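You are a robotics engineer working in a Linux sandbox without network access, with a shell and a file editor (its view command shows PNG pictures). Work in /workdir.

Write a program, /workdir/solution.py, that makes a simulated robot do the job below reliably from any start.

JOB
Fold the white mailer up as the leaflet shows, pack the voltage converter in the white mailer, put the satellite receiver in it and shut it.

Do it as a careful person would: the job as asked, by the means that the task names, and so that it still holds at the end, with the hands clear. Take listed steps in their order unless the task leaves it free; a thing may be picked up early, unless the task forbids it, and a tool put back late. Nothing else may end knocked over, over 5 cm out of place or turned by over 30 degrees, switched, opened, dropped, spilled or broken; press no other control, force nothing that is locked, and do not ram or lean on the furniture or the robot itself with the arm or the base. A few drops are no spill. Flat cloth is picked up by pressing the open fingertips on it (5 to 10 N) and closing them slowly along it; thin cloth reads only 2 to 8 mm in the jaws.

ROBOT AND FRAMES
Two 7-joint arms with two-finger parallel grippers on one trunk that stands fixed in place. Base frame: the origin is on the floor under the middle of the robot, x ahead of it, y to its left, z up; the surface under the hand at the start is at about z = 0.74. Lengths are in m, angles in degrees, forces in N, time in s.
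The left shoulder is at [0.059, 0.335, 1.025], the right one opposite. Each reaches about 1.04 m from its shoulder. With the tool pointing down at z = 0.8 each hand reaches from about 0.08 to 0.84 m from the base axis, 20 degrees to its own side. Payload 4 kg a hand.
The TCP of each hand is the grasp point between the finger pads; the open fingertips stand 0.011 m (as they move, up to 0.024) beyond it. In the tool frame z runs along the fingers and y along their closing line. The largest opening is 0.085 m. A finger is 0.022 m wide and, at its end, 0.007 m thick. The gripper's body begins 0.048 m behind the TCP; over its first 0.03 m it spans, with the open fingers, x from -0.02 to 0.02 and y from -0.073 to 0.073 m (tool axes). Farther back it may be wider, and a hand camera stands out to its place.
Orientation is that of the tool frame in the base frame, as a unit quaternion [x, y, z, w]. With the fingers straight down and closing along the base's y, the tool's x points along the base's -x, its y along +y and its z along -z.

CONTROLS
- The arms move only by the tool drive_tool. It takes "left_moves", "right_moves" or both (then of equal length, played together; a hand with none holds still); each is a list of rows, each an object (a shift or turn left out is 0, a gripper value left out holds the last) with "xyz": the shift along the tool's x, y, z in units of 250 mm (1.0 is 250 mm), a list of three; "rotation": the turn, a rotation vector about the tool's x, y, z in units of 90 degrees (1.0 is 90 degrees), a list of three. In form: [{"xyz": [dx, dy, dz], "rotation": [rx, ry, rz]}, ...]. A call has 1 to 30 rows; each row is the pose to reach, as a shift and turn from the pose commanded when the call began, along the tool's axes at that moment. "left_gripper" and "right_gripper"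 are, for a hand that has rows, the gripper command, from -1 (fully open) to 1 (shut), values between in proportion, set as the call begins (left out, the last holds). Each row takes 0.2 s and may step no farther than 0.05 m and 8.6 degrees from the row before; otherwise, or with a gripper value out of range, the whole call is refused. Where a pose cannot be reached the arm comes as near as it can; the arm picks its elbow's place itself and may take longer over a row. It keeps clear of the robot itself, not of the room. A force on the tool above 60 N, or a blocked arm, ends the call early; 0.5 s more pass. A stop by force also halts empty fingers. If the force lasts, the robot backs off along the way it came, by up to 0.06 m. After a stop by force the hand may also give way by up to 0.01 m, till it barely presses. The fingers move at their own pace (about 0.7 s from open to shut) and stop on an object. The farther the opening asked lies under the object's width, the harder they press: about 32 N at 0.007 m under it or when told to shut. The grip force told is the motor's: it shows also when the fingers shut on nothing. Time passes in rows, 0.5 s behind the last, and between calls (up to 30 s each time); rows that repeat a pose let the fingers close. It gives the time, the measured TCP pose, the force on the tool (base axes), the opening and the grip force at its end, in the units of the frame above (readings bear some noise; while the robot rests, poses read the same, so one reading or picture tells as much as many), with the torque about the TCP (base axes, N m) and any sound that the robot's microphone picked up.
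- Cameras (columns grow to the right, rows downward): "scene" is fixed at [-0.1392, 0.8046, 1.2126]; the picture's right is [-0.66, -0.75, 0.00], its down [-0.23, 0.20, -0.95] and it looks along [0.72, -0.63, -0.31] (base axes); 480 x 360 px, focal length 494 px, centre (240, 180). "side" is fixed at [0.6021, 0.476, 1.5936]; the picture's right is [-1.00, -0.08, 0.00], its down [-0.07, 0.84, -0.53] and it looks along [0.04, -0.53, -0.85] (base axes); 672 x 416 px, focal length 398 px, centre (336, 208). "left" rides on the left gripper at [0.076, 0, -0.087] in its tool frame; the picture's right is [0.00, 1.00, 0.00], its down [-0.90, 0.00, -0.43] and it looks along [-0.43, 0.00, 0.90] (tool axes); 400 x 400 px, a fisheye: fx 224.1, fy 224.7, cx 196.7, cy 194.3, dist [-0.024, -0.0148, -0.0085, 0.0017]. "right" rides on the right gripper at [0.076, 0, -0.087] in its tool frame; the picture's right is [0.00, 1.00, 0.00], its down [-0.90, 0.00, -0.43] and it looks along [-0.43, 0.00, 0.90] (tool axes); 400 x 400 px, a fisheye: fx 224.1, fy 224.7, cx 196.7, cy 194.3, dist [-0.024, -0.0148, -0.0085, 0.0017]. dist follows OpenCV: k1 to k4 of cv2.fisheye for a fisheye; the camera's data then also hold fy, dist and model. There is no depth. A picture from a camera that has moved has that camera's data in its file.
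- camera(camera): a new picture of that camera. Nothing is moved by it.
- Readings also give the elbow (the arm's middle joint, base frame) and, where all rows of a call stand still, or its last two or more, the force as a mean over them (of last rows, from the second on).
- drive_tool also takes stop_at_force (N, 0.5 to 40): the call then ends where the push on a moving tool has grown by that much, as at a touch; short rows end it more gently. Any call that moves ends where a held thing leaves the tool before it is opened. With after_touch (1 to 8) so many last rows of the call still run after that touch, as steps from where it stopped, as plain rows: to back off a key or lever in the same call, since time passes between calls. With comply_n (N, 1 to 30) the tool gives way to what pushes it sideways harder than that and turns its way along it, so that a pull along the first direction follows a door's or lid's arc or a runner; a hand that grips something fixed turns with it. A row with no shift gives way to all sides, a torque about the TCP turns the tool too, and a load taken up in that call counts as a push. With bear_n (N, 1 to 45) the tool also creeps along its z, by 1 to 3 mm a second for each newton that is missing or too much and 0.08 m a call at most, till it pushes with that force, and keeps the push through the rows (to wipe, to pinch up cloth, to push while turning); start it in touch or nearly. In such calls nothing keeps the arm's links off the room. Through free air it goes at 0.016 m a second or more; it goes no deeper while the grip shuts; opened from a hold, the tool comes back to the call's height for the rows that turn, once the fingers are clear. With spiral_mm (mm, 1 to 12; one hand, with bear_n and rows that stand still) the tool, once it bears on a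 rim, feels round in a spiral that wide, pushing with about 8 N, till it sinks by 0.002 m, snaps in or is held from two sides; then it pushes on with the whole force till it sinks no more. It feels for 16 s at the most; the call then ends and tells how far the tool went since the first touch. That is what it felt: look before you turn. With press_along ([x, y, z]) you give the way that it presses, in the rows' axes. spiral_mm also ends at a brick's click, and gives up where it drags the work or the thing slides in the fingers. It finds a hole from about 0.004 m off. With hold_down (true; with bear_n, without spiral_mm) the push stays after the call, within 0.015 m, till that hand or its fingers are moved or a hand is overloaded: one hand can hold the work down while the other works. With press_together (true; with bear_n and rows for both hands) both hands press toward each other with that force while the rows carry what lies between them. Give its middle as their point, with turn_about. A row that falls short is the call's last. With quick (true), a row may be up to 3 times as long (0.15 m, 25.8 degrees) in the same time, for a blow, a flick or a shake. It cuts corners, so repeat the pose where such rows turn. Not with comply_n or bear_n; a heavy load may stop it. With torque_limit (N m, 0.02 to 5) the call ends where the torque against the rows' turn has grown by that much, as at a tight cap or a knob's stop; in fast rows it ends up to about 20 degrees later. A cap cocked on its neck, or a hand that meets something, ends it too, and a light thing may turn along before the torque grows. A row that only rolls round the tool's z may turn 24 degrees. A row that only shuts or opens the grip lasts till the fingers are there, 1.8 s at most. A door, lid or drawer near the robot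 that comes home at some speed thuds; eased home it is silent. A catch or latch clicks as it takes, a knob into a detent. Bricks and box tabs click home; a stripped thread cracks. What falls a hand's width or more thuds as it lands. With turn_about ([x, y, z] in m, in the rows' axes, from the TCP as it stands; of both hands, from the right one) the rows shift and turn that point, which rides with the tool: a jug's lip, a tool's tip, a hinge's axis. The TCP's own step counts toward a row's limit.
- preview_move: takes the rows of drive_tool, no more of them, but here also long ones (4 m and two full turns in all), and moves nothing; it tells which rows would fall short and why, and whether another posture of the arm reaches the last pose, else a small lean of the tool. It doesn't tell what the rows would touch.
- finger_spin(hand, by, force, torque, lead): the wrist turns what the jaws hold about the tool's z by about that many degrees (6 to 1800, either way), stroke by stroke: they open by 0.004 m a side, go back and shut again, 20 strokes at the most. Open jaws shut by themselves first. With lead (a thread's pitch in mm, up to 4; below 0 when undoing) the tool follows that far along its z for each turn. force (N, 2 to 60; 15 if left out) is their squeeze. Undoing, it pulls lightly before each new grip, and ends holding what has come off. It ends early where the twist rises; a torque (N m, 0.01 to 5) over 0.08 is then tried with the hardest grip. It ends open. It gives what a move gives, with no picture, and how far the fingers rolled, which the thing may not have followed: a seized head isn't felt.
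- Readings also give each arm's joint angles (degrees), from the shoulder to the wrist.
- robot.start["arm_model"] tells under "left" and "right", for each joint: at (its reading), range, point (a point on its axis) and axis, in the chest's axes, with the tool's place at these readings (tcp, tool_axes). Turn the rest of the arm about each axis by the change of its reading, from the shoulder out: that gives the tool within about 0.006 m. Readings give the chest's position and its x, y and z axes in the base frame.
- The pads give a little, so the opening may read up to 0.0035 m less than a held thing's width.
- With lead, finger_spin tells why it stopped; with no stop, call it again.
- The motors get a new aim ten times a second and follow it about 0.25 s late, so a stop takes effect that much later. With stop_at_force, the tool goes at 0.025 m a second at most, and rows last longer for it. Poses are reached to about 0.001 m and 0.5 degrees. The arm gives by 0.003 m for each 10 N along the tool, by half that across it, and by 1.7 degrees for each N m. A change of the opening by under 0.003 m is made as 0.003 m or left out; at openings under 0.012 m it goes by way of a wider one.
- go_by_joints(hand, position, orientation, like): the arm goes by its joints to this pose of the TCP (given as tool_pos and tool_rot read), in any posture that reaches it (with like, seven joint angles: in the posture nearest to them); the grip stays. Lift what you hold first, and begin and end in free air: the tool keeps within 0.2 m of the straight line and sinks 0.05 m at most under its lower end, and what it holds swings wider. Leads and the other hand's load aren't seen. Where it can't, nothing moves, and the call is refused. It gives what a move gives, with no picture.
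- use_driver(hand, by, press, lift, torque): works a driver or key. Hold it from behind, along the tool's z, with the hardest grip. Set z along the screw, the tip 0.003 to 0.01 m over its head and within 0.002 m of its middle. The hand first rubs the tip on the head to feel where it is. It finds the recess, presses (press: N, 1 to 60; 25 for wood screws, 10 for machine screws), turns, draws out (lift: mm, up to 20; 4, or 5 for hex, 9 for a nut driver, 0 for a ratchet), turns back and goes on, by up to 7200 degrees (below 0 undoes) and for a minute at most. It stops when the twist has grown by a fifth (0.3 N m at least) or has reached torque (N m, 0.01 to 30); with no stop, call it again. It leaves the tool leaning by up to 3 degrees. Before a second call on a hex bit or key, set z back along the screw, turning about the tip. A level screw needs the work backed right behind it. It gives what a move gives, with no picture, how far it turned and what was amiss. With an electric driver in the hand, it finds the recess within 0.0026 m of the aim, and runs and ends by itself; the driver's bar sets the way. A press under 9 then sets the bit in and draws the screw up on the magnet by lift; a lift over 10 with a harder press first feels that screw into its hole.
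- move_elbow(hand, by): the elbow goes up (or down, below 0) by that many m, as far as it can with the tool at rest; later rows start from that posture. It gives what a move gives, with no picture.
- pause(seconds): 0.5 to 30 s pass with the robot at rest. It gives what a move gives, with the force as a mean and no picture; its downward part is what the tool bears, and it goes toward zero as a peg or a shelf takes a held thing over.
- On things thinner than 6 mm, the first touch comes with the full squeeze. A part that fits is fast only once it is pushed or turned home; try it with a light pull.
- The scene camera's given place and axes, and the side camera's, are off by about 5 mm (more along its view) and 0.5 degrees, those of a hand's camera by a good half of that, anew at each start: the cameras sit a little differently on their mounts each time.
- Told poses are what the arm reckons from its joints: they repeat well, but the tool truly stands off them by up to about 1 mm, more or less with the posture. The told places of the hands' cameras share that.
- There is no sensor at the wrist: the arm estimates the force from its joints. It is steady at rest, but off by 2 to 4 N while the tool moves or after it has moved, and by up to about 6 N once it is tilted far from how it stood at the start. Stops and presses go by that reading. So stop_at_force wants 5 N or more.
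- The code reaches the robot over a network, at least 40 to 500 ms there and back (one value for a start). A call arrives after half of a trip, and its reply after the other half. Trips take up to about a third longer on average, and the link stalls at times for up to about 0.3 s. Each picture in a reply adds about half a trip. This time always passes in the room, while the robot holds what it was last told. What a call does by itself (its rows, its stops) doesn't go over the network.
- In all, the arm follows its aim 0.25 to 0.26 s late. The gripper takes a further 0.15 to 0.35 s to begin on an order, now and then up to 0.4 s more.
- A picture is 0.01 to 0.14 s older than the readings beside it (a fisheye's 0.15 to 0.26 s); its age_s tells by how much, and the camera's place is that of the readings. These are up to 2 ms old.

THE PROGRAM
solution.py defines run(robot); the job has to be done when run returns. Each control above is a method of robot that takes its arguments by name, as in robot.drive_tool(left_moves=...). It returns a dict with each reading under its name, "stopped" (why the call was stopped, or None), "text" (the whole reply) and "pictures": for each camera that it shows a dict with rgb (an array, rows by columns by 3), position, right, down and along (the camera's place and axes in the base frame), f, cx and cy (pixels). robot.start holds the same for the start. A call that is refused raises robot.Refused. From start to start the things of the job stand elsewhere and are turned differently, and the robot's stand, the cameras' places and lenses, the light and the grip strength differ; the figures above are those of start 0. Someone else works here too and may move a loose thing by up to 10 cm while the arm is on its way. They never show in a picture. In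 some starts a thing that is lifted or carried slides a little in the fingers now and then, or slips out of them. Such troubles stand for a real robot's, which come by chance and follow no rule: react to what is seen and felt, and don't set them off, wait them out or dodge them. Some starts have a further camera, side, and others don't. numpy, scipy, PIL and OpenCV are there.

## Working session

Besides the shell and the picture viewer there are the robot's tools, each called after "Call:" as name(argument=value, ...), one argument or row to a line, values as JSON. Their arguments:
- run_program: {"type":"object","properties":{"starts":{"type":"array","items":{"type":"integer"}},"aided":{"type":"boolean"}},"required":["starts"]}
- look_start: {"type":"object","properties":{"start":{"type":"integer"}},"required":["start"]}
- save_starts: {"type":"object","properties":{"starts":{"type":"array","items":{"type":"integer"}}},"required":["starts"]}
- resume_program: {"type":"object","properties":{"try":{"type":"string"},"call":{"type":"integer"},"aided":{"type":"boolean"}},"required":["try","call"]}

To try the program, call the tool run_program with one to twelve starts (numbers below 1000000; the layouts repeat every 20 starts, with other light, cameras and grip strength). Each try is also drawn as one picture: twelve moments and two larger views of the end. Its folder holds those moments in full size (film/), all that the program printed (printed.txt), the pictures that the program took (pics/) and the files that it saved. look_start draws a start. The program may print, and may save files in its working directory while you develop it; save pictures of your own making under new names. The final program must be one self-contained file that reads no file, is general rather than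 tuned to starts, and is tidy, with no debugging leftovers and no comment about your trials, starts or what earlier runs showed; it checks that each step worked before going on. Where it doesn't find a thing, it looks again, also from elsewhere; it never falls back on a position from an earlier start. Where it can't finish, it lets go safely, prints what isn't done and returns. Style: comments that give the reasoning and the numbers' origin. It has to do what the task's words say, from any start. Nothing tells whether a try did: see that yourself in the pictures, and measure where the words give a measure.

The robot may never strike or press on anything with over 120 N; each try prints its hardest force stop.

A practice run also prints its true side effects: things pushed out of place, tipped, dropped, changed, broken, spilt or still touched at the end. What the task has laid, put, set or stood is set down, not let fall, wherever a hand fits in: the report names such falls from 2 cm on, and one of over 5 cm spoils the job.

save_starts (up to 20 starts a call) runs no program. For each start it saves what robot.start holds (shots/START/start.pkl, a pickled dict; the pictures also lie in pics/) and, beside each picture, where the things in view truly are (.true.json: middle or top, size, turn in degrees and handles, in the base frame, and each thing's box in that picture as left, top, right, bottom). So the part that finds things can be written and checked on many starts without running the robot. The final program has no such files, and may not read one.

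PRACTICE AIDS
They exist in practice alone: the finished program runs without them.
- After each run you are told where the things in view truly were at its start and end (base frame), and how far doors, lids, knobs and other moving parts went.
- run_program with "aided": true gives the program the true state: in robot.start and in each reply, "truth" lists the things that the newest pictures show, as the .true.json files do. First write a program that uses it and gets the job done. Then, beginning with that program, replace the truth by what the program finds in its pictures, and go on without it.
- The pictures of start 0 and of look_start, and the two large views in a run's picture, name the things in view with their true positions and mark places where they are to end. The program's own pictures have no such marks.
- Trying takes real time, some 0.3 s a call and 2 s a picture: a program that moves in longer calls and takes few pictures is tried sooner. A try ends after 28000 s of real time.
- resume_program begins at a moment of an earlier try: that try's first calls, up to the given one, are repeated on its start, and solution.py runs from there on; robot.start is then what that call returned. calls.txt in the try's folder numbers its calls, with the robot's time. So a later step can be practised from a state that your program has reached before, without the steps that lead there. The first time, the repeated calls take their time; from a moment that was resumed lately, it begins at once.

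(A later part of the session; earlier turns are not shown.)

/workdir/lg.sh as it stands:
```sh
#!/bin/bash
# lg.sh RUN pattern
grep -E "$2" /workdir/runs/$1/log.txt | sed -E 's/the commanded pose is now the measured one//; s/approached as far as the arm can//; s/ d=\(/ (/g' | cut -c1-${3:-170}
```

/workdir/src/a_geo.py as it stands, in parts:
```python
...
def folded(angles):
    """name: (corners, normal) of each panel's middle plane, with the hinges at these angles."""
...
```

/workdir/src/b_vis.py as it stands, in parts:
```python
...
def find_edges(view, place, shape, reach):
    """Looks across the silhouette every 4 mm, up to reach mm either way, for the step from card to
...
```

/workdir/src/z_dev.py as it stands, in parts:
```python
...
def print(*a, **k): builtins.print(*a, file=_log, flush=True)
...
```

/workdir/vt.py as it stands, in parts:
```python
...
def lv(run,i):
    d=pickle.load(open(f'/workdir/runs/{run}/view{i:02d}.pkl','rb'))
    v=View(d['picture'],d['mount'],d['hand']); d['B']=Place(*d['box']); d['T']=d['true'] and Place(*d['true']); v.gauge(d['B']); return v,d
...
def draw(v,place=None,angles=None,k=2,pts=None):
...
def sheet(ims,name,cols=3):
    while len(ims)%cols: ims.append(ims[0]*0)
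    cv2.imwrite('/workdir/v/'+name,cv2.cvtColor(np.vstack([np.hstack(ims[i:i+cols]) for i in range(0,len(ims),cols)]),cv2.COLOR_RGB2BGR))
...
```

```bash
cd /workdir; python - <<'EOF'
from vt import *
ims=[]
for run,i in (('064_start27',33),('064_start26',33),('064_start26',32)):
    v,d=lv(run,i); P=d['T']; r=find_edges(v,P,folded(d['angles']),6)[0]
    ims.append(draw(v,P,d['angles'],2.5,v.eye+r@v.axes.T)[100:700,100:800]); print(d['true'],d['box'],[(k[13:],t['centre'],t.get('pivot'),t.get('now')) for k,t in d['truth'].items() if t['n']==d['n'] and ('left o' in k or 'left i' in k or k=='white mailer')])
sheet(ims,'a.png')
EOF
for r in 26 27; do ./lg.sh 064_start$r "squeeze|lean|shut|heard|eased|rolled|ears" 150 | sed -E 's/^\[[0-9]+\] [0-9]+s //'; done
```

```text
(np.float64(0.48310173908032056), np.float64(0.03159977835354194), np.float64(-90.24964618236925)) (np.float64(0.46), 0.03, -90) [('', [0.483, 0.032, 0.742], None, None)]
(np.float64(0.481), np.float64(0.030100000000000002), np.float64(-90.00000000000001)) (np.float64(0.46), 0.03, -90) [('', [0.481, 0.03, 0.742], None, None)]
(np.float64(0.456), np.float64(0.08304444444444445), np.float64(-90.0)) (np.float64(0.45628468370281366), np.float64(0.08362007384696282), np.float64(-89.69980126078205)) [('', [0.456, 0.083, 0.741], None, None), ('left outer wall', [0.456, 0.207, 0.742], [0.456, 0.176, 0.741], 0.0), ('left inner wall', [0.456, 0.274, 0.742], [0.456, 0.244, 0.742], 0.5)]
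ears touch L(90.0,4.2,61.2) F(1,0,7) w87.5 o0 (-2.3,-1.6,-0.1) RBE=88 ROW=46 FW=62 RWT=20 RIW=4 RFE=89
ears L(90.5,1.7,59.6) F(-1,2,4) w62.9 o0 (-2.2,-1.4,0.0) BW=68 FW=70
ears L(90.6,0.3,56.4) F(-0,0,2) w38.3 o0 (-2.2,-1.4,0.0) BW=79 FW=77
ears L(88.1,5.9,47.0) F(1,-2,9) w20.5 o0 (-2.2,-1.4,0.0) BW=90 L=-2 LBE=90 FW=92
rolled R(47.3,0.4,34.6) F(-0,-0,3) w50.5 o8 (-2.4,-1.6,-0.2) ROW=88 RWT=97 RIW=32
squeeze R(60.6,-0.1,26.0) F(-3,1,2) w35.9 o8 (-2.2,-1.4,0.0) RIW=50
squeeze R(69.4,0.3,21.6) F(-4,0,3) w25.7 o8 (-2.3,-1.4,0.0) RIW=63
squeeze R(79.8,0.6,26.8) F(-4,1,0) w19.2 o8 (1.7,-1.4,0.0) LBE=87 RWT=83 RIW=84 tilt2
lean1 R(90.6,10.1,27.5) F(-1,-1,2) w18.9 o7 (5.1,3.2,2.4) LBE=80 LFE=81 tilt1
lean2 R(89.7,36.4,37.0) F(4,-1,3) w19.2 o6 (4.1,14.0,7.1) RWT=77 RIW=91
lean R(89.7,37.5,34.7) F(3,-1,16) w19.7 o7 (4.1,14.0,7.1) 
shut R(89.8,37.6,34.7) F(6,-1,16) w16.7 o7 (3.5,14.4,6.9) RBE=93 RWT=72 RIW=100 RFE=93
eased clicks=0 R(90.2,37.2,28.7) F(6,0,14) w11.6 o8 (1.7,15.0,5.3) RBE=90 RIW=109 RFE=90
shut R(89.1,36.1,28.3) F(1,-1,6) w10.0 o4 (-0.4,16.7,2.3) RWT=75 RIW=105
  > [134] heard: click, click
eased clicks=2 R(89.1,37.1,21.9) F(1,-0,3) w10.0 o4 (-0.3,16.5,2.1) RWT=89 RIW=91
rolled L(48.4,0.9,34.4) F(-0,1,1) w50.8 o9 (0.8,-0.3,0.3) LBE=89 LOW=88 LWT=98 LIW=29
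squeeze L(62.1,1.0,26.2) F(-3,-0,-1) w35.1 o11 (0.0,-0.3,0.3) LIW=48
squeeze L(71.0,0.5,21.0) F(-2,-0,-1) w24.8 o9 (-0.3,-1.0,0.6) LIW=62
squeeze L(81.2,0.5,26.7) F(-4,-0,-3) w18.1 o9 (-2.0,-0.8,0.3) LWT=80 LIW=89 tilt2
lean1 L(88.4,9.8,28.2) F(-2,-2,-2) w17.5 o8 (-1.8,0.7,-0.3) 
lean2 L(90.5,37.4,36.5) F(1,-1,-1) w17.5 o11 (-0.9,0.0,0.0) LWT=70 LIW=106
lean L(91.2,38.0,27.2) F(0,-0,0) w17.5 o8 (-0.9,0.0,0.0) 
shut L(91.3,37.9,27.2) F(-0,-1,-0) w9.2 o8 (-1.0,-0.3,0.3) LIW=108
  > [159] heard: click, click
eased clicks=2 L(91.0,38.2,22.0) F(2,-0,-1) w9.7 o8 (-0.6,-0.2,0.3) LWT=92 LIW=88
ears touch L(89.9,4.0,61.4) F(-0,0,7) w86.8 o-1 (-4.7,-0.1,-0.1) FW=62 BW=58 RIW=1 ROW=44 RFE=87 RWT=22 RBE=85
ears L(90.1,1.2,60.4) F(2,-0,5) w60.0 o-1 (-4.7,-0.1,-0.1) FW=71 BW=68
ears L(89.7,0.3,56.9) F(2,-0,3) w40.0 o-1 (-4.7,-0.1,-0.1) FW=79 BW=77
ears L(87.6,6.3,47.0) F(-0,-1,8) w18.4 o-1 (-4.7,-0.2,-0.3) FW=92 BW=89 LBE=87
rolled R(47.3,1.0,34.6) F(1,1,1) w50.4 o8 (-4.7,0.0,-0.2) RIW=32 ROW=88 RFE=89 RWT=98 RBE=89
squeeze R(60.5,1.0,26.0) F(-2,1,-1) w35.6 o8 (-4.5,0.0,-0.2) RIW=50
squeeze R(68.7,1.0,21.4) F(-4,1,-0) w25.2 o8 (-4.5,0.1,-0.2) RIW=63
squeeze R(80.3,1.1,27.4) F(-3,2,-0) w18.0 o7 (0.0,-0.1,-0.2) LBE=83 RIW=89 RWT=80 tilt2
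lean1 R(89.8,9.9,27.8) F(0,-0,-0) w18.0 o7 (2.1,3.9,1.7) LFE=82 LBE=78
lean2 R(90.5,36.7,36.6) F(1,-3,2) w18.4 o4 (2.7,14.7,6.2) FW=89 LFE=78 RIW=92 RWT=76
lean R(89.8,37.5,33.7) F(2,-2,12) w18.8 o4 (2.7,14.7,6.2) 
shut R(89.3,36.3,32.7) F(3,-3,11) w10.0 o4 (-1.1,18.1,2.7) RIW=108 RWT=72
  > [133] heard: click, click
eased clicks=2 R(88.9,36.3,31.1) F(4,-7,16) w10.0 o3 (-1.6,18.8,2.4) FW=91
rolled L(48.0,-0.3,33.7) F(-1,0,0) w50.4 o13 (1.9,2.0,0.1) LOW=90 LWT=99 LBE=89 LIW=31
squeeze L(62.8,-0.6,25.3) F(-2,0,1) w35.6 o10 (1.5,1.3,0.5) LIW=52
squeeze L(69.9,-0.4,21.5) F(-3,-1,2) w24.8 o12 (1.6,1.5,0.2) LIW=62
squeeze L(80.7,-0.8,25.8) F(-5,-0,-2) w15.6 o11 (-0.7,1.2,0.5) LWT=75 LIW=97 tilt1
lean1 L(89.1,8.0,26.5) F(-4,-1,-1) w18.4 o14 (-0.4,4.2,-0.8) 
lean2 L(89.8,35.6,35.0) F(-1,-1,-2) w18.0 o8 (-1.2,5.2,-0.8) 
lean L(89.0,36.8,28.0) F(-2,0,1) w18.4 o7 (-1.1,4.2,-0.1) 
shut L(90.8,36.2,27.8) F(-1,-2,6) w9.2 o8 (-0.8,3.2,-0.2) LIW=107
  > [159] heard: click, click
eased clicks=2 L(90.2,37.2,26.3) F(0,-1,5) w9.6 o8 (-0.8,3.5,-0.4) 
```

View /workdir/v/a.png

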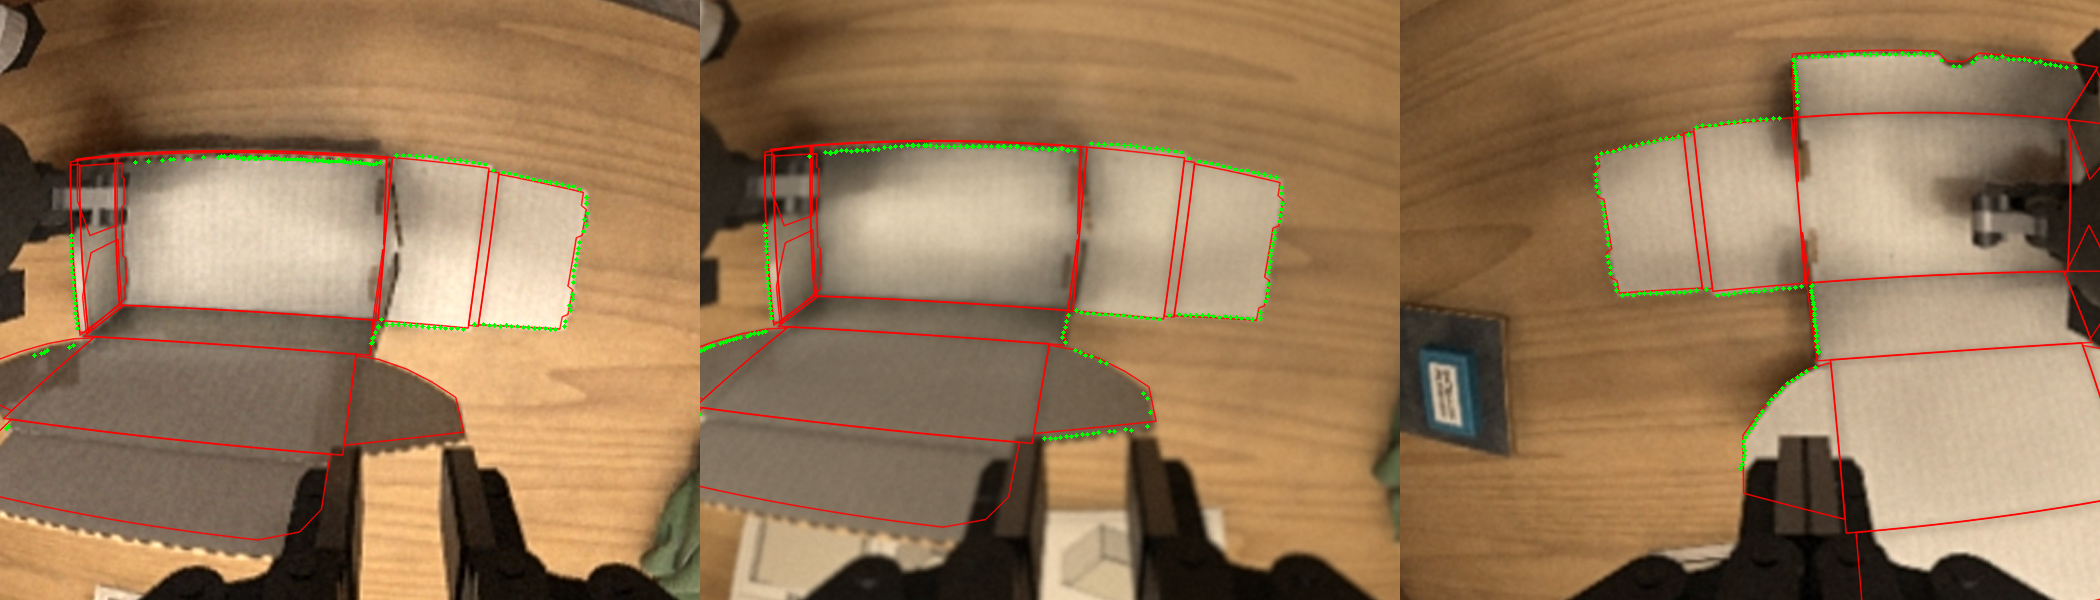

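```bash
cd /workdir; ls; wc -l src/*; cat mk.sh; cat src/a_geo.py src/b_vis.py
```

```text
b1.py
ed.py
exp.py
geo.py
ikm.py
last.sh
lg.sh
lib.py
log.txt
mk.sh
model.py
ov.py
pics
plan.py
poses.pkl
rs.py
runs
s2.sh
short.sh
shots
sk.py
solution.py
src
start0
t1.py
t10.py
t11.py
t12.py
t13.py
t14.py
t15.py
t16.py
t17.py
t18.py
t19.py
t2.py
t20.py
t21.py
t22.py
t23.py
t24.py
t25.py
t3.py
t4.py
t5.py
t6.py
t7.py
t8.py
t9.py
tools_common.py
v
vt.py
  102 src/a_geo.py
  144 src/b_vis.py
  186 src/c_arm.py
  113 src/d_look.py
  352 src/e_fold.py
  189 src/f_job.py
   91 src/z_dev.py
 1177 total
#!/bin/bash
cd /workdir; cat src/[a-y]_*.py src/z_dev.py $1 > solution.py; python -c "import solution"
import cv2
import numpy as np
from scipy.optimize import least_squares
from scipy.spatial.transform import Rotation

TABLE = 0.74
X, Y, Z = np.eye(3)


def sind(a):
    return np.sin(np.radians(a))


def cosd(a):
    return np.cos(np.radians(a))


def unit(v):
    return v / np.linalg.norm(v, axis=-1, keepdims=True)


def rot(axis, degrees):
    return Rotation.from_rotvec(np.asarray(axis) * np.radians(degrees)).as_matrix()


def turn_between(a, b):
    """The turn from orientation a to b, as a rotation vector in a's axes."""
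    return Rotation.from_matrix(a.T @ b).as_rotvec()


def wrap(degrees, period=360):
    return (degrees + period / 2) % period - period / 2


class Place:
    """Where a thing lies on the table. Its own axes are u, v, z, in mm; at yaw -90
    u points to the robot's right and v away from it."""

    def __init__(self, x, y, yaw):
        self.x, self.y, self.yaw = x, y, yaw
        self.origin = np.array([x, y, TABLE])
        self.axes = rot(Z, yaw)

    def base(self, q):
        return self.origin + np.asarray(q, float) @ self.axes.T / 1000

    def local(self, p):
        return (p - self.origin) @ self.axes * 1000

    def shifted(self, u, v, turn=0):
        return Place(*self.base([u, v, 0])[:2], self.yaw + turn)

    def toward(self, other, part):
        x, y, _ = self.origin + (other.origin - self.origin) * part
        return Place(x, y, self.yaw + wrap(other.yaw - self.yaw) * part)

    def near(self, other, mm, degrees):
        return (np.linalg.norm(self.local(other.origin)) < mm
                and abs(wrap(self.yaw - other.yaw)) < degrees)


CARD = 3.0


def panel_table():
    """name: (parent, a point on the hinge, the hinge's axis, outline), on the flat blank."""
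    def both_sides(half):
        return half + [(-u, v) for u, v in reversed(half)]

    panels = {
        'floor': (None, (0, 0), X, both_sides([(93.4, -54), (93.4, 54)])),
        'front': ('floor', (0, -54), -X, both_sides([(5, -106), (12, -114.5), (90, -114.5), (90, -54)])),
        'back': ('floor', (0, 54), X, both_sides([(90, 54), (90, 115)])),
        'lid': ('back', (0, 115), X, both_sides([(82, 115), (82, 219.5)])),
        'flap': ('lid', (0, 219.5), X, both_sides([(77, 219.5), (77, 255), (71, 268), (58, 274)])),
    }
    tabs = [(u, v + middle) for middle in (-28, 28) for u, v in ((219, -11), (222.8, -9), (222.8, 9), (219, 11))]
    for side, s in (('right', 1), ('left', -1)):
        ear = [(90, 57), (139, 57), (139, 97), (115, 112), (90, 112)]
        for name, parent, outline in (
                ('outer', 'floor', [(93.4, -54), (154.3, -54), (154.3, 54), (93.4, 54)]),
                ('top', side + ' outer', [(154.3, -52), (161, -52), (161, 52), (154.3, 52)]),
                ('inner', side + ' top', [(161, -51), (219, -48)] + tabs + [(219, 48), (161, 51)]),
                ('front ear', 'front', [(u, -v) for u, v in ear]),
                ('back ear', 'back', ear),
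                ('wing', 'lid', [(82, 117), (95, 120), (110, 130), (123, 144), (134, 160), (134, 194), (82, 212)])):
            panels[f'{side} {name}'] = (parent, (s * outline[0][0], 0), -s * Y, [(s * u, v) for u, v in outline])
    return panels


PANELS = panel_table()


def folded(angles):
    """name: (corners, normal) of each panel's middle plane, with the hinges at these angles."""
    frames, shape = {None: (np.eye(3), np.zeros(3))}, {}
    for name, (parent, point, axis, outline) in PANELS.items():
        R0, t0 = frames[parent]
        R, hinge = rot(axis, angles.get(name, 0)), np.array([*point, CARD / 2])
        R, t = frames[name] = R0 @ R, R0 @ (hinge - R @ hinge) + t0
        shape[name] = np.c_[outline, np.full(len(outline), CARD / 2)] @ R.T + t, R[:, 2]
    return shape


def tint(rgb):
    """Blue against red: low on the wood, whether lit or shaded, and high on white or grey."""
    return np.log((rgb[..., 2] + 4) / (rgb[..., 0] + 4))


def grid(half, cell):
    """Points (u, v, 0) of a square top view; u grows with the column and v with the row."""
    u, v = np.meshgrid(*[np.arange(-half, half + cell / 2, cell)] * 2)
    return np.stack([u, v, 0 * u], -1)


class View:
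    """One picture of a hand's fisheye camera."""

    def __init__(self, picture, mount, hand=None):
        self.picture, self.hand = picture, hand
        self.rgb = np.asarray(picture['rgb'], np.float32)
        self.eye, self.axes = self.camera(mount)

    def camera(self, mount):
        """The camera's place, given its mount's error: a shift (mm) and a turn (degrees) in its own axes."""
        axes = Rotation.from_matrix(np.array([self.picture[k] for k in ('right', 'down', 'along')]).T)
        return (self.picture['position'] + axes.apply(mount[:3] / 1000),
                (axes * Rotation.from_rotvec(np.radians(mount[3:]))).as_matrix())

    def rays(self, points):
        return unit((points - self.eye) @ self.axes)

    def colours(self, points):
        """What the picture shows at a 2D array of points (base frame); black where it has nothing."""
        p, d = self.picture, self.rays(points)
        off = np.arccos(np.clip(d[..., 2], -1, 1))
        bent = off * (1 + sum(k * off ** (2 * i + 2) for i, k in enumerate(p['dist'])))
        scale = np.where(off < np.radians(56), bent / np.maximum(np.sin(off), 1e-9), 1e3)
        return cv2.remap(self.rgb, np.float32(p['cx'] + p['f'] * d[..., 0] * scale),
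                         np.float32(p['cy'] + p['fy'] * d[..., 1] * scale), cv2.INTER_LINEAR)

    def onto(self, points, z=TABLE):
        """Where the lines of sight through these points meet the level z."""
        d = points - self.eye
        return self.eye + d * (z - self.eye[2]) / np.minimum(d[..., 2:], -0.01)

    def gauge(self, place):
        """Takes the wood's tint and brightness from around a place."""
        rgb = self.colours(place.base(grid(330, 10))).reshape(-1, 3)
        rgb = rgb[rgb[:, 0] > 0.4 * np.percentile(rgb[:, 0], 90)]
        self.wood = np.percentile(tint(rgb), 25)
        self.bright = np.median(rgb[tint(rgb) < self.wood + 0.1, 0])

    def kinds(self, rgb):
        """1 for white, -1 for wood, 0 for what is too dark to tell."""
        return np.where(tint(rgb) > self.wood + 0.28, 1, -1) * (rgb[..., 0] > 0.4 * self.bright)


def faces(view, place, shape):
    """The face that each panel turns to the camera. Only the faces are white: cut edges are brown."""
    eye = place.local(view.eye)
    return {name: corners + normal * np.sign((eye - corners[0]) @ normal) * CARD / 2
            for name, (corners, normal) in shape.items()}


def shadows(view, place, shape):
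    """Each panel's outline as the camera sees it against the table, in the place's axes."""
    return {name: place.local(view.onto(place.base(corners)))[:, :2] for name, corners in faces(view, place, shape).items()}


def stencil(outlines, half, cell):
    mask = np.zeros((int(2 * half / cell) + 1,) * 2, np.uint8)
    for outline in outlines:
        cv2.fillPoly(mask, [np.int32(np.round((np.clip(outline, -5000, 5000) + half) / cell * 16))], 1, shift=4)
    return mask


def rough_place(view, guess, shape, reach, turns):
    """Slides the mailer's silhouette over the top view: white inside it, wood in a band around it."""
    cell, half = 5, 300
    best = (-1, guess)
    for turn in turns:
        place = guess.shifted(0, 0, turn)
        inside = stencil(shadows(view, place, shape).values(), half, cell)
        band = cv2.dilate(inside, np.ones((9, 9), np.uint8)) - inside
        seen = view.kinds(view.colours(place.base(grid(half + reach, cell))))
        match = cv2.matchTemplate(np.float32(seen), np.float32(inside / inside.sum() - band / band.sum()), cv2.TM_CCORR)
        _, score, _, (column, row) = cv2.minMaxLoc(match)
        if score > best[0]:
            best = score, place.shifted(column * cell - reach, row * cell - reach)
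    return best[1]


def find_edges(view, place, shape, reach):
    """Looks across the silhouette every 4 mm, up to reach mm either way, for the step from card to
    wood. Gives each step's ray and the edge it belongs to, and how many spots were looked at."""
    outlines = shadows(view, place, shape)
    half = 400
    mask = stencil(outlines.values(), half, 1)
    spots, normals, edges, names = [], [], [], []
    for name, corners in faces(view, place, shape).items():
        outline = outlines[name]
        sense = np.sign(cv2.contourArea(np.float32(outline), True))
        for i in range(len(outline)):
            a, b = outline[i - 1], outline[i]
            length = np.linalg.norm(b - a)
            for s in np.arange(3, min(length, 500) - 2, 4):
                spots.append(a + (b - a) * s / length)
                normals.append(sense * np.array([b[1] - a[1], a[0] - b[0]]) / length)
                edges.append((corners[i - 1], corners[i]) if sense > 0 else (corners[i], corners[i - 1]))
                names.append(name)
    spots, normals, edges, names = map(np.array, (spots, normals, edges, names))
    outer = np.abs(spots).max(1) < half - 12
    for gap in (2, 5, 8):
        column, row = np.clip(np.round(spots + gap * normals + half), 0, 2 * half).astype(int).T
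        outer &= mask[row, column] == 0
    spots, normals, edges, names = spots[outer], normals[outer], edges[outer], names[outer]

    offsets = np.arange(-reach - 6, reach + 6.1, 0.5)
    across = spots[:, None] + offsets[:, None] * normals[:, None]
    rgb = view.colours(place.base(np.concatenate([across, 0 * across[..., :1]], -1)))
    means = cv2.blur(rgb, (7, 1))
    inside, outside = means[:, :-18], means[:, 18:]
    usable = (view.kinds(inside) != 0) & (view.kinds(outside) == -1)
    white = cv2.blur(np.clip((tint(rgb) - view.wood - 0.1) / 0.3, 0, 1), (9, 1))
    steps = (white[:, 5:-13] - white[:, 13:-5]) * usable
    rows, best = np.arange(len(spots)), steps.argmax(1)
    inside, outside = inside[rows, best], outside[rows, best]
    found = (steps[rows, best] > 0.35) & (tint(inside) - tint(outside) > 0.2)
    # Blue beyond the wood's share of it is nil on the wood and mixes linearly across the blurred edge.
    share = outside[:, 2] / np.maximum(outside[:, 0], 1)
    window = rgb[rows[:, None], best[:, None] + np.arange(2, 17)]
    level = (window[..., 2] - share[:, None] * window[..., 0]) / np.maximum(inside[:, 2] - share * inside[:, 0], 1)[:, None]
    at = offsets[best + 2] + 0.5 * (np.clip(2 * level - 0.5, 0, 1).sum(1) - 0.5)
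    points = spots + at[:, None] * normals
    rays = view.rays(place.base(np.c_[points, 0 * at]))
    return rays[found], edges[found], names[found], len(spots)


def misses(eye, axes, place, rays, edges):
    """By how many mm each ray passes outside its edge."""
    eye, rays = place.local(eye), rays @ axes.T @ place.axes
    a, b = edges[:, 0] - eye, edges[:, 1] - eye
    across = unit(np.cross(a, b))
    distance = np.linalg.norm(np.cross(a, unit(b - a)), axis=1) / np.maximum(np.linalg.norm(np.cross(rays, unit(b - a)), axis=1), 0.2)
    return distance * (across * rays).sum(1)
```

```bash
cd /workdir; cat src/c_arm.py src/d_look.py
```

```text
class Upset(Exception):
    """A step went otherwise than planned."""


def finger_reach(width):
    """How far the fingertips stand beyond the TCP, in mm: they swing on links of 37 by 44 mm."""
    return 11 + np.sqrt(37 ** 2 + 44 ** 2 - (37 - (85.3 - width) / 2) ** 2) - 44


def fingertip(width=0, finger=0):
    """In the tool's axes: the gripping edge of one fingertip (+1 or -1), or the middle between them."""
    return np.array([0, finger * width / 2, finger_reach(width)])


SHUT = fingertip()
DOWNWARD = np.array([-Y, -X, -Z]).T
SQUARE = Place(0.46, 0.085, -90)


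class Hand:
    """One arm. Poses are written for the right hand in the mailer's axes, and mirrored for the left."""

    def __init__(self, rig, name, side):
        self.rig, self.name, self.side = rig, name, side
        self.queue, self.opening = [], None
        self.aim = self.pose

    def reading(self, key):
        return np.array(self.rig.reply[f'{self.name}_{key}'])

    @property
    def pose(self):
        return self.reading('tool_pos'), Rotation.from_quat(self.reading('tool_rot')).as_matrix()

    @property
    def width(self):
        return 1000 * self.reading('grip_width')

    @property
    def load(self):
        return self.reading('ft_force')[2]

    def at(self, u, v, z, out=0, fwd=0, roll=0, yaw=0, tip=SHUT, place=None):
        """The pose with the point tip of the tool at (u, v, z). The wrist leans outward by out and
        toward the robot by fwd; the camera faces the robot at roll 0, and the other hand at 90."""
        place = place or self.rig.box
        mirror, own = np.array([self.side, 1, 1]), np.array([1, self.side, 1])
        R = rot(Z, yaw) @ rot(X, fwd) @ rot(Y, out) @ rot(Z, -roll) @ DOWNWARD
        R = place.axes @ (mirror[:, None] * R * own)
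        return place.base(mirror * [u, v, z]) - R @ (own * tip) / 1000, R

    def where(self, tip=SHUT):
        p, R = self.pose
        return self.rig.box.local(p + R @ (tip * [1, self.side, 1]) / 1000) * [self.side, 1, 1]

    @property
    def last(self):
        return self.queue[-1] if self.queue else self.aim

    def grip(self, width):
        self.opening = width
        return self

    def plan(self, poses, step=40):
        """Queues straight moves through the poses, at most step mm and 8 degrees to a row."""
        for p, R in poses:
            p0, R0 = self.last
            turn = turn_between(R0, R)
            n = max(1, int(np.ceil(max(np.linalg.norm(p - p0) * 1000 / step, np.degrees(np.linalg.norm(turn)) / 8) - 1e-6)))
            self.queue += [(p0 + (p - p0) * k / n, R0 @ Rotation.from_rotvec(turn * k / n).as_matrix())
                           for k in range(1, n + 1)]
        return self

    def wait(self, rows):
        return self.plan([self.last] * rows)

    def lift(self, mm, step=30):
        p, R = self.last
        return self.plan([(p + Z * mm / 1000, R)], step)

    def bearing(self, R):
        """The roll of an orientation, counted the way round that the last joint can take."""
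        x = swing(R[:, 2], -Z).apply(R[:, 0])
        return wrap(np.degrees(np.arctan2(x[1] * self.side, -x[0])) - 120) + 120

    def fly(self, *poses):
        """Queues quick rows through free air."""
        for p, R in poses:
            p0, R0 = self.last
            lean = swing(R0[:, 2], R[:, 2])
            roll = np.degrees(turn_between(lean.as_matrix() @ R0, R)[2])
            wanted = (self.bearing(R) - self.bearing(R0)) * self.side
            roll = wanted + wrap(roll - wanted)
            n = 1 + int(max(np.linalg.norm(p - p0) / 0.05, np.hypot(np.degrees(lean.magnitude()), roll) / 16))
            self.queue += [(p0 + (p - p0) * k / n, (lean ** (k / n)).as_matrix() @ R0 @ rot(Z, roll * k / n))
                           for k in range(1, n + 1)]
        self.rig.quick = True
        return self

    def go(self):
        self.rig.play()

    def go_like(self, pose, joints):
        """Goes through free air by the joints, which also settles where the elbow is."""
        p, R = self.aim = pose
        self.rig.call('go_by_joints', hand=self.name, position=p.tolist(),
                      orientation=Rotation.from_matrix(R).as_quat().tolist(), like=[float(q) for q in joints])
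        self.rig.true_up([self])


def swing(a, b):
    """The shortest turn from direction a to b."""
    axis = np.cross(a, b)
    size = np.linalg.norm(axis)
    return Rotation.from_rotvec(axis / max(size, 1e-9) * np.arctan2(size, a @ b))


class Rig:
    """The robot, with what is known of the mailer."""

    def __init__(self, robot):
        self.robot, self.reply = robot, robot.start
        self.left, self.right = self.hands = Hand(self, 'left', -1), Hand(self, 'right', 1)
        self.quick, self.clicks = False, 0
        self.mounts = {hand: np.zeros(6) for hand in self.hands}
        self.box, self.angles = SQUARE, {}

    def other(self, hand):
        return self.left if hand is self.right else self.right

    def call(self, control, **arguments):
        self.reply = getattr(self.robot, control)(**arguments)
        self.clicks += sum(line.count('click') for line in self.reply['text'].splitlines() if line.startswith('heard'))

    def play(self):
        """Plays both hands' queues together."""
        quick, self.quick = self.quick, False
        while any(hand.queue for hand in self.hands):
            n = min(30, max(len(hand.queue) for hand in self.hands))
            arguments, ends = {'quick': True} if quick else {}, {}
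            for hand in self.hands:
                if not hand.queue:
                    continue
                poses, (p0, R0) = (hand.queue + [hand.last] * n)[:n], hand.aim
                arguments[hand.name + '_moves'] = [
                    {'xyz': (R0.T @ (p - p0) / 0.25).tolist(), 'rotation': (turn_between(R0, R) / (np.pi / 2)).tolist()}
                    for p, R in poses]
                if hand.opening is not None:
                    arguments[hand.name + '_gripper'], hand.opening = 1 - 2 * hand.opening / 85, None
                ends[hand] = poses
            self.call('drive_tool', **arguments)
            stopped = self.reply['stopped']
            for hand, poses in ends.items():
                hand.aim, done = poses[-1], n
                if stopped:
                    hand.aim = hand.pose
                    done = int(np.argmin([np.linalg.norm(p - hand.aim[0]) for p, _ in poses]))
                rest, hand.queue = hand.queue[done:], []
                if stopped:
                    hand.plan(rest, 20)
                else:
                    hand.queue = rest
            # Fingers that slide off a wall count as having lost a load; that is no reason to stop.
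            if stopped and 'left the tool' not in stopped:
                for hand in self.hands:
                    hand.queue, hand.aim = [], hand.pose
                raise Upset(stopped)
            if quick and not any(hand.queue for hand in self.hands):
                self.true_up(ends)

    def true_up(self, hands):
        """In free air the hand is where it was told to be; if it is not, the count of the aim has slipped."""
        for hand in hands:
            (p, R), aim = hand.pose, hand.aim
            if np.linalg.norm(p - aim[0]) > 0.002 or np.linalg.norm(turn_between(R, aim[1])) > 0.015:
                hand.aim = p, R
                hand.plan([aim])
        self.play()

    def view(self, hand):
        picture = self.robot.camera(camera=hand.name)['pictures'][hand.name]
        view = View(picture, self.mounts[hand], hand)
        view.gauge(self.box)
        return view


def settled(angles):
    """The panels whose place is sure: those lying flat, and the walls once a side wall holds them."""
    latched = angles.get('right inner', 0) > 45
    sure = {None}
    for name, (parent, *_) in PANELS.items():
        walled = latched and name.split()[-1] in ('front', 'back', 'outer', 'top')
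        if parent in sure and (walled or not angles.get(name)) and not (name == 'lid' and angles.get('back')):
            sure.add(name)
    return sure


def fit_place(views, place, angles, reaches=(14, 6, 3)):
    """Moves the model till its edges lie on those seen. Gives the place and the mm of edge that agree."""
    shape, sure = folded(angles), list(settled(angles) - {None})
    for reach in reaches:
        sightings = []
        for view in views:
            rays, edges, names, _ = find_edges(view, place, shape, reach)
            keep = np.isin(names, sure)
            sightings.append((view, rays[keep], edges[keep]))

        def errors(x):
            return np.concatenate([misses(view.eye, view.axes, place.shifted(*x), rays, edges)
                                   for view, rays, edges in sightings] + [x / 30])

        result = least_squares(errors, np.zeros(3), loss='soft_l1', f_scale=0.5)
        place = place.shifted(*result.x)
    return place, 4 * int((np.abs(result.fun) < 1.5).sum())


def fit_mounts(views, place, mounts):
    """Finds how each camera truly sits on its hand, from views of the flat blank at several rolls."""
    shape, hands = folded({}), list(mounts)
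    x = np.concatenate([mounts[hand] for hand in hands])
    for reach in (14, 6, 3):
        sightings = [(view, *find_edges(view, place, shape, reach)[:2]) for view in views]

        def errors(y):
            found = [misses(*view.camera(y[4 + 6 * hands.index(view.hand):][:6]), place.shifted(*y[:3]), rays, edges) - y[3]
                     for view, rays, edges in sightings]
            return np.concatenate(found + [y[4:] / np.tile([1, 1, 2, 0.1, 0.1, 0.1], 2) * 0.5])

        result = least_squares(errors, np.r_[np.zeros(4), x], loss='soft_l1', f_scale=0.5)
        place, x = place.shifted(*result.x[:3]), result.x[4:]
        mounts = dict(zip(hands, x.reshape(2, 6)))
        for view in views:
            view.eye, view.axes = view.camera(mounts[view.hand])
    return place, mounts, np.median(np.abs(result.fun)), result.x[3]


class Ground:
    """Where the table top is free, in cells of 5 mm around the spot that suits both arms best."""
    HALF, CELL = 450, 5

    def __init__(self, views, blank):
        points = SQUARE.base(grid(self.HALF, self.CELL))
        free = self.mask(blank, [c[:, :2] for c, _ in folded({}).values()], 15)
        for view in views:
            above_fingers = view.rays(points)[..., 1] < 0.07
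            free |= (view.kinds(view.colours(points)) == -1) & above_fingers
        self.blocked = cv2.morphologyEx(1 - free, cv2.MORPH_OPEN, np.ones((3, 3), np.uint8))

    def mask(self, place, outlines, margin=0):
        outlines = [SQUARE.local(place.base(np.c_[o, np.zeros(len(o))]))[:, :2] for o in outlines]
        return cv2.dilate(stencil(outlines, self.HALF, self.CELL), np.ones((2 * margin // self.CELL + 1,) * 2, np.uint8))

    def spot(self, *rectangles):
        """The free place nearest to the best one, for work that needs these (u, v from, v to) clear."""
        need = self.mask(SQUARE, [[(-u, a), (u, a), (u, b), (-u, b)] for u, a, b in rectangles])
        n = 24
        blocked = cv2.matchTemplate(np.float32(self.blocked), np.float32(need[n:-n, n:-n]), cv2.TM_CCORR)
        shifts = grid(n * self.CELL, self.CELL)
        cost = blocked * 3 + np.hypot(2 * shifts[..., 0], shifts[..., 1])
        return SQUARE.shifted(*shifts[np.unravel_index(cost.argmin(), cost.shape)][:2])


DEVICES = {'voltage converter': (74, 52), 'satellite receiver': (70, 48)}
LABEL = (51, 28)


def spot_devices(view, around, half, top):
    """name: place of each device in view whose top lies about top mm over the table. Its v is its long axis."""
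    rgb = view.colours(around.base(grid(half, 1) + [0, 0, top]))
    light, groups = np.minimum(rgb[..., 0], rgb[..., 2]), []
    for level in np.geomspace(25, 245, 30):
        for contour in cv2.findContours(np.uint8(light > level), cv2.RETR_LIST, cv2.CHAIN_APPROX_NONE)[0]:
            area = cv2.contourArea(contour, True)
            if not 900 < -area < 4500:
                continue
            middle, (a, b), turn = cv2.minAreaRect(contour)
            misfit = min(np.abs(np.subtract((max(a, b), min(a, b)), size)).max() for size in (LABEL, (72, 50)))
            if misfit < 6 and -area > 0.8 * a * b:
                group = next((g for g in groups if np.hypot(*np.subtract(g[0][:2], middle)) < 8), None)
                if group is None:
                    groups.append(group := [])
                group.append((*middle, turn + 90 * (a > b)))
    found = {}
    for group in sorted(groups, key=len):
        column, row, turn = np.array(group).T
        place = around.shifted(np.median(column) - half, np.median(row) - half, turn[0] + np.median(wrap(turn - turn[0], 180)))
        points = grid(32, 1) + [0, 0, top]
        rgb, u, v = view.colours(place.base(points)), np.abs(points[..., 0]), np.abs(points[..., 1])
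        text, margin, case = (u < 8) & (v < 19), (u > 9) & (u < 13) & (v < 22), (u < 22) & ((u > 17) | (v > 28))
        printed = rgb[text, 2].mean() / rgb[margin, 2].mean()
        green = np.log((rgb[..., 1] + 4) / (rgb[..., 0] + 4))
        blue = np.percentile(green[case], 70) - np.median(green[margin])
        DBG.append((place, len(group), printed, blue, np.median(tint(rgb[margin])) - view.wood))
        if printed < 0.98:
            found['satellite receiver' if blue > 0.17 else 'voltage converter'] = place
    return found
DBG = []
```

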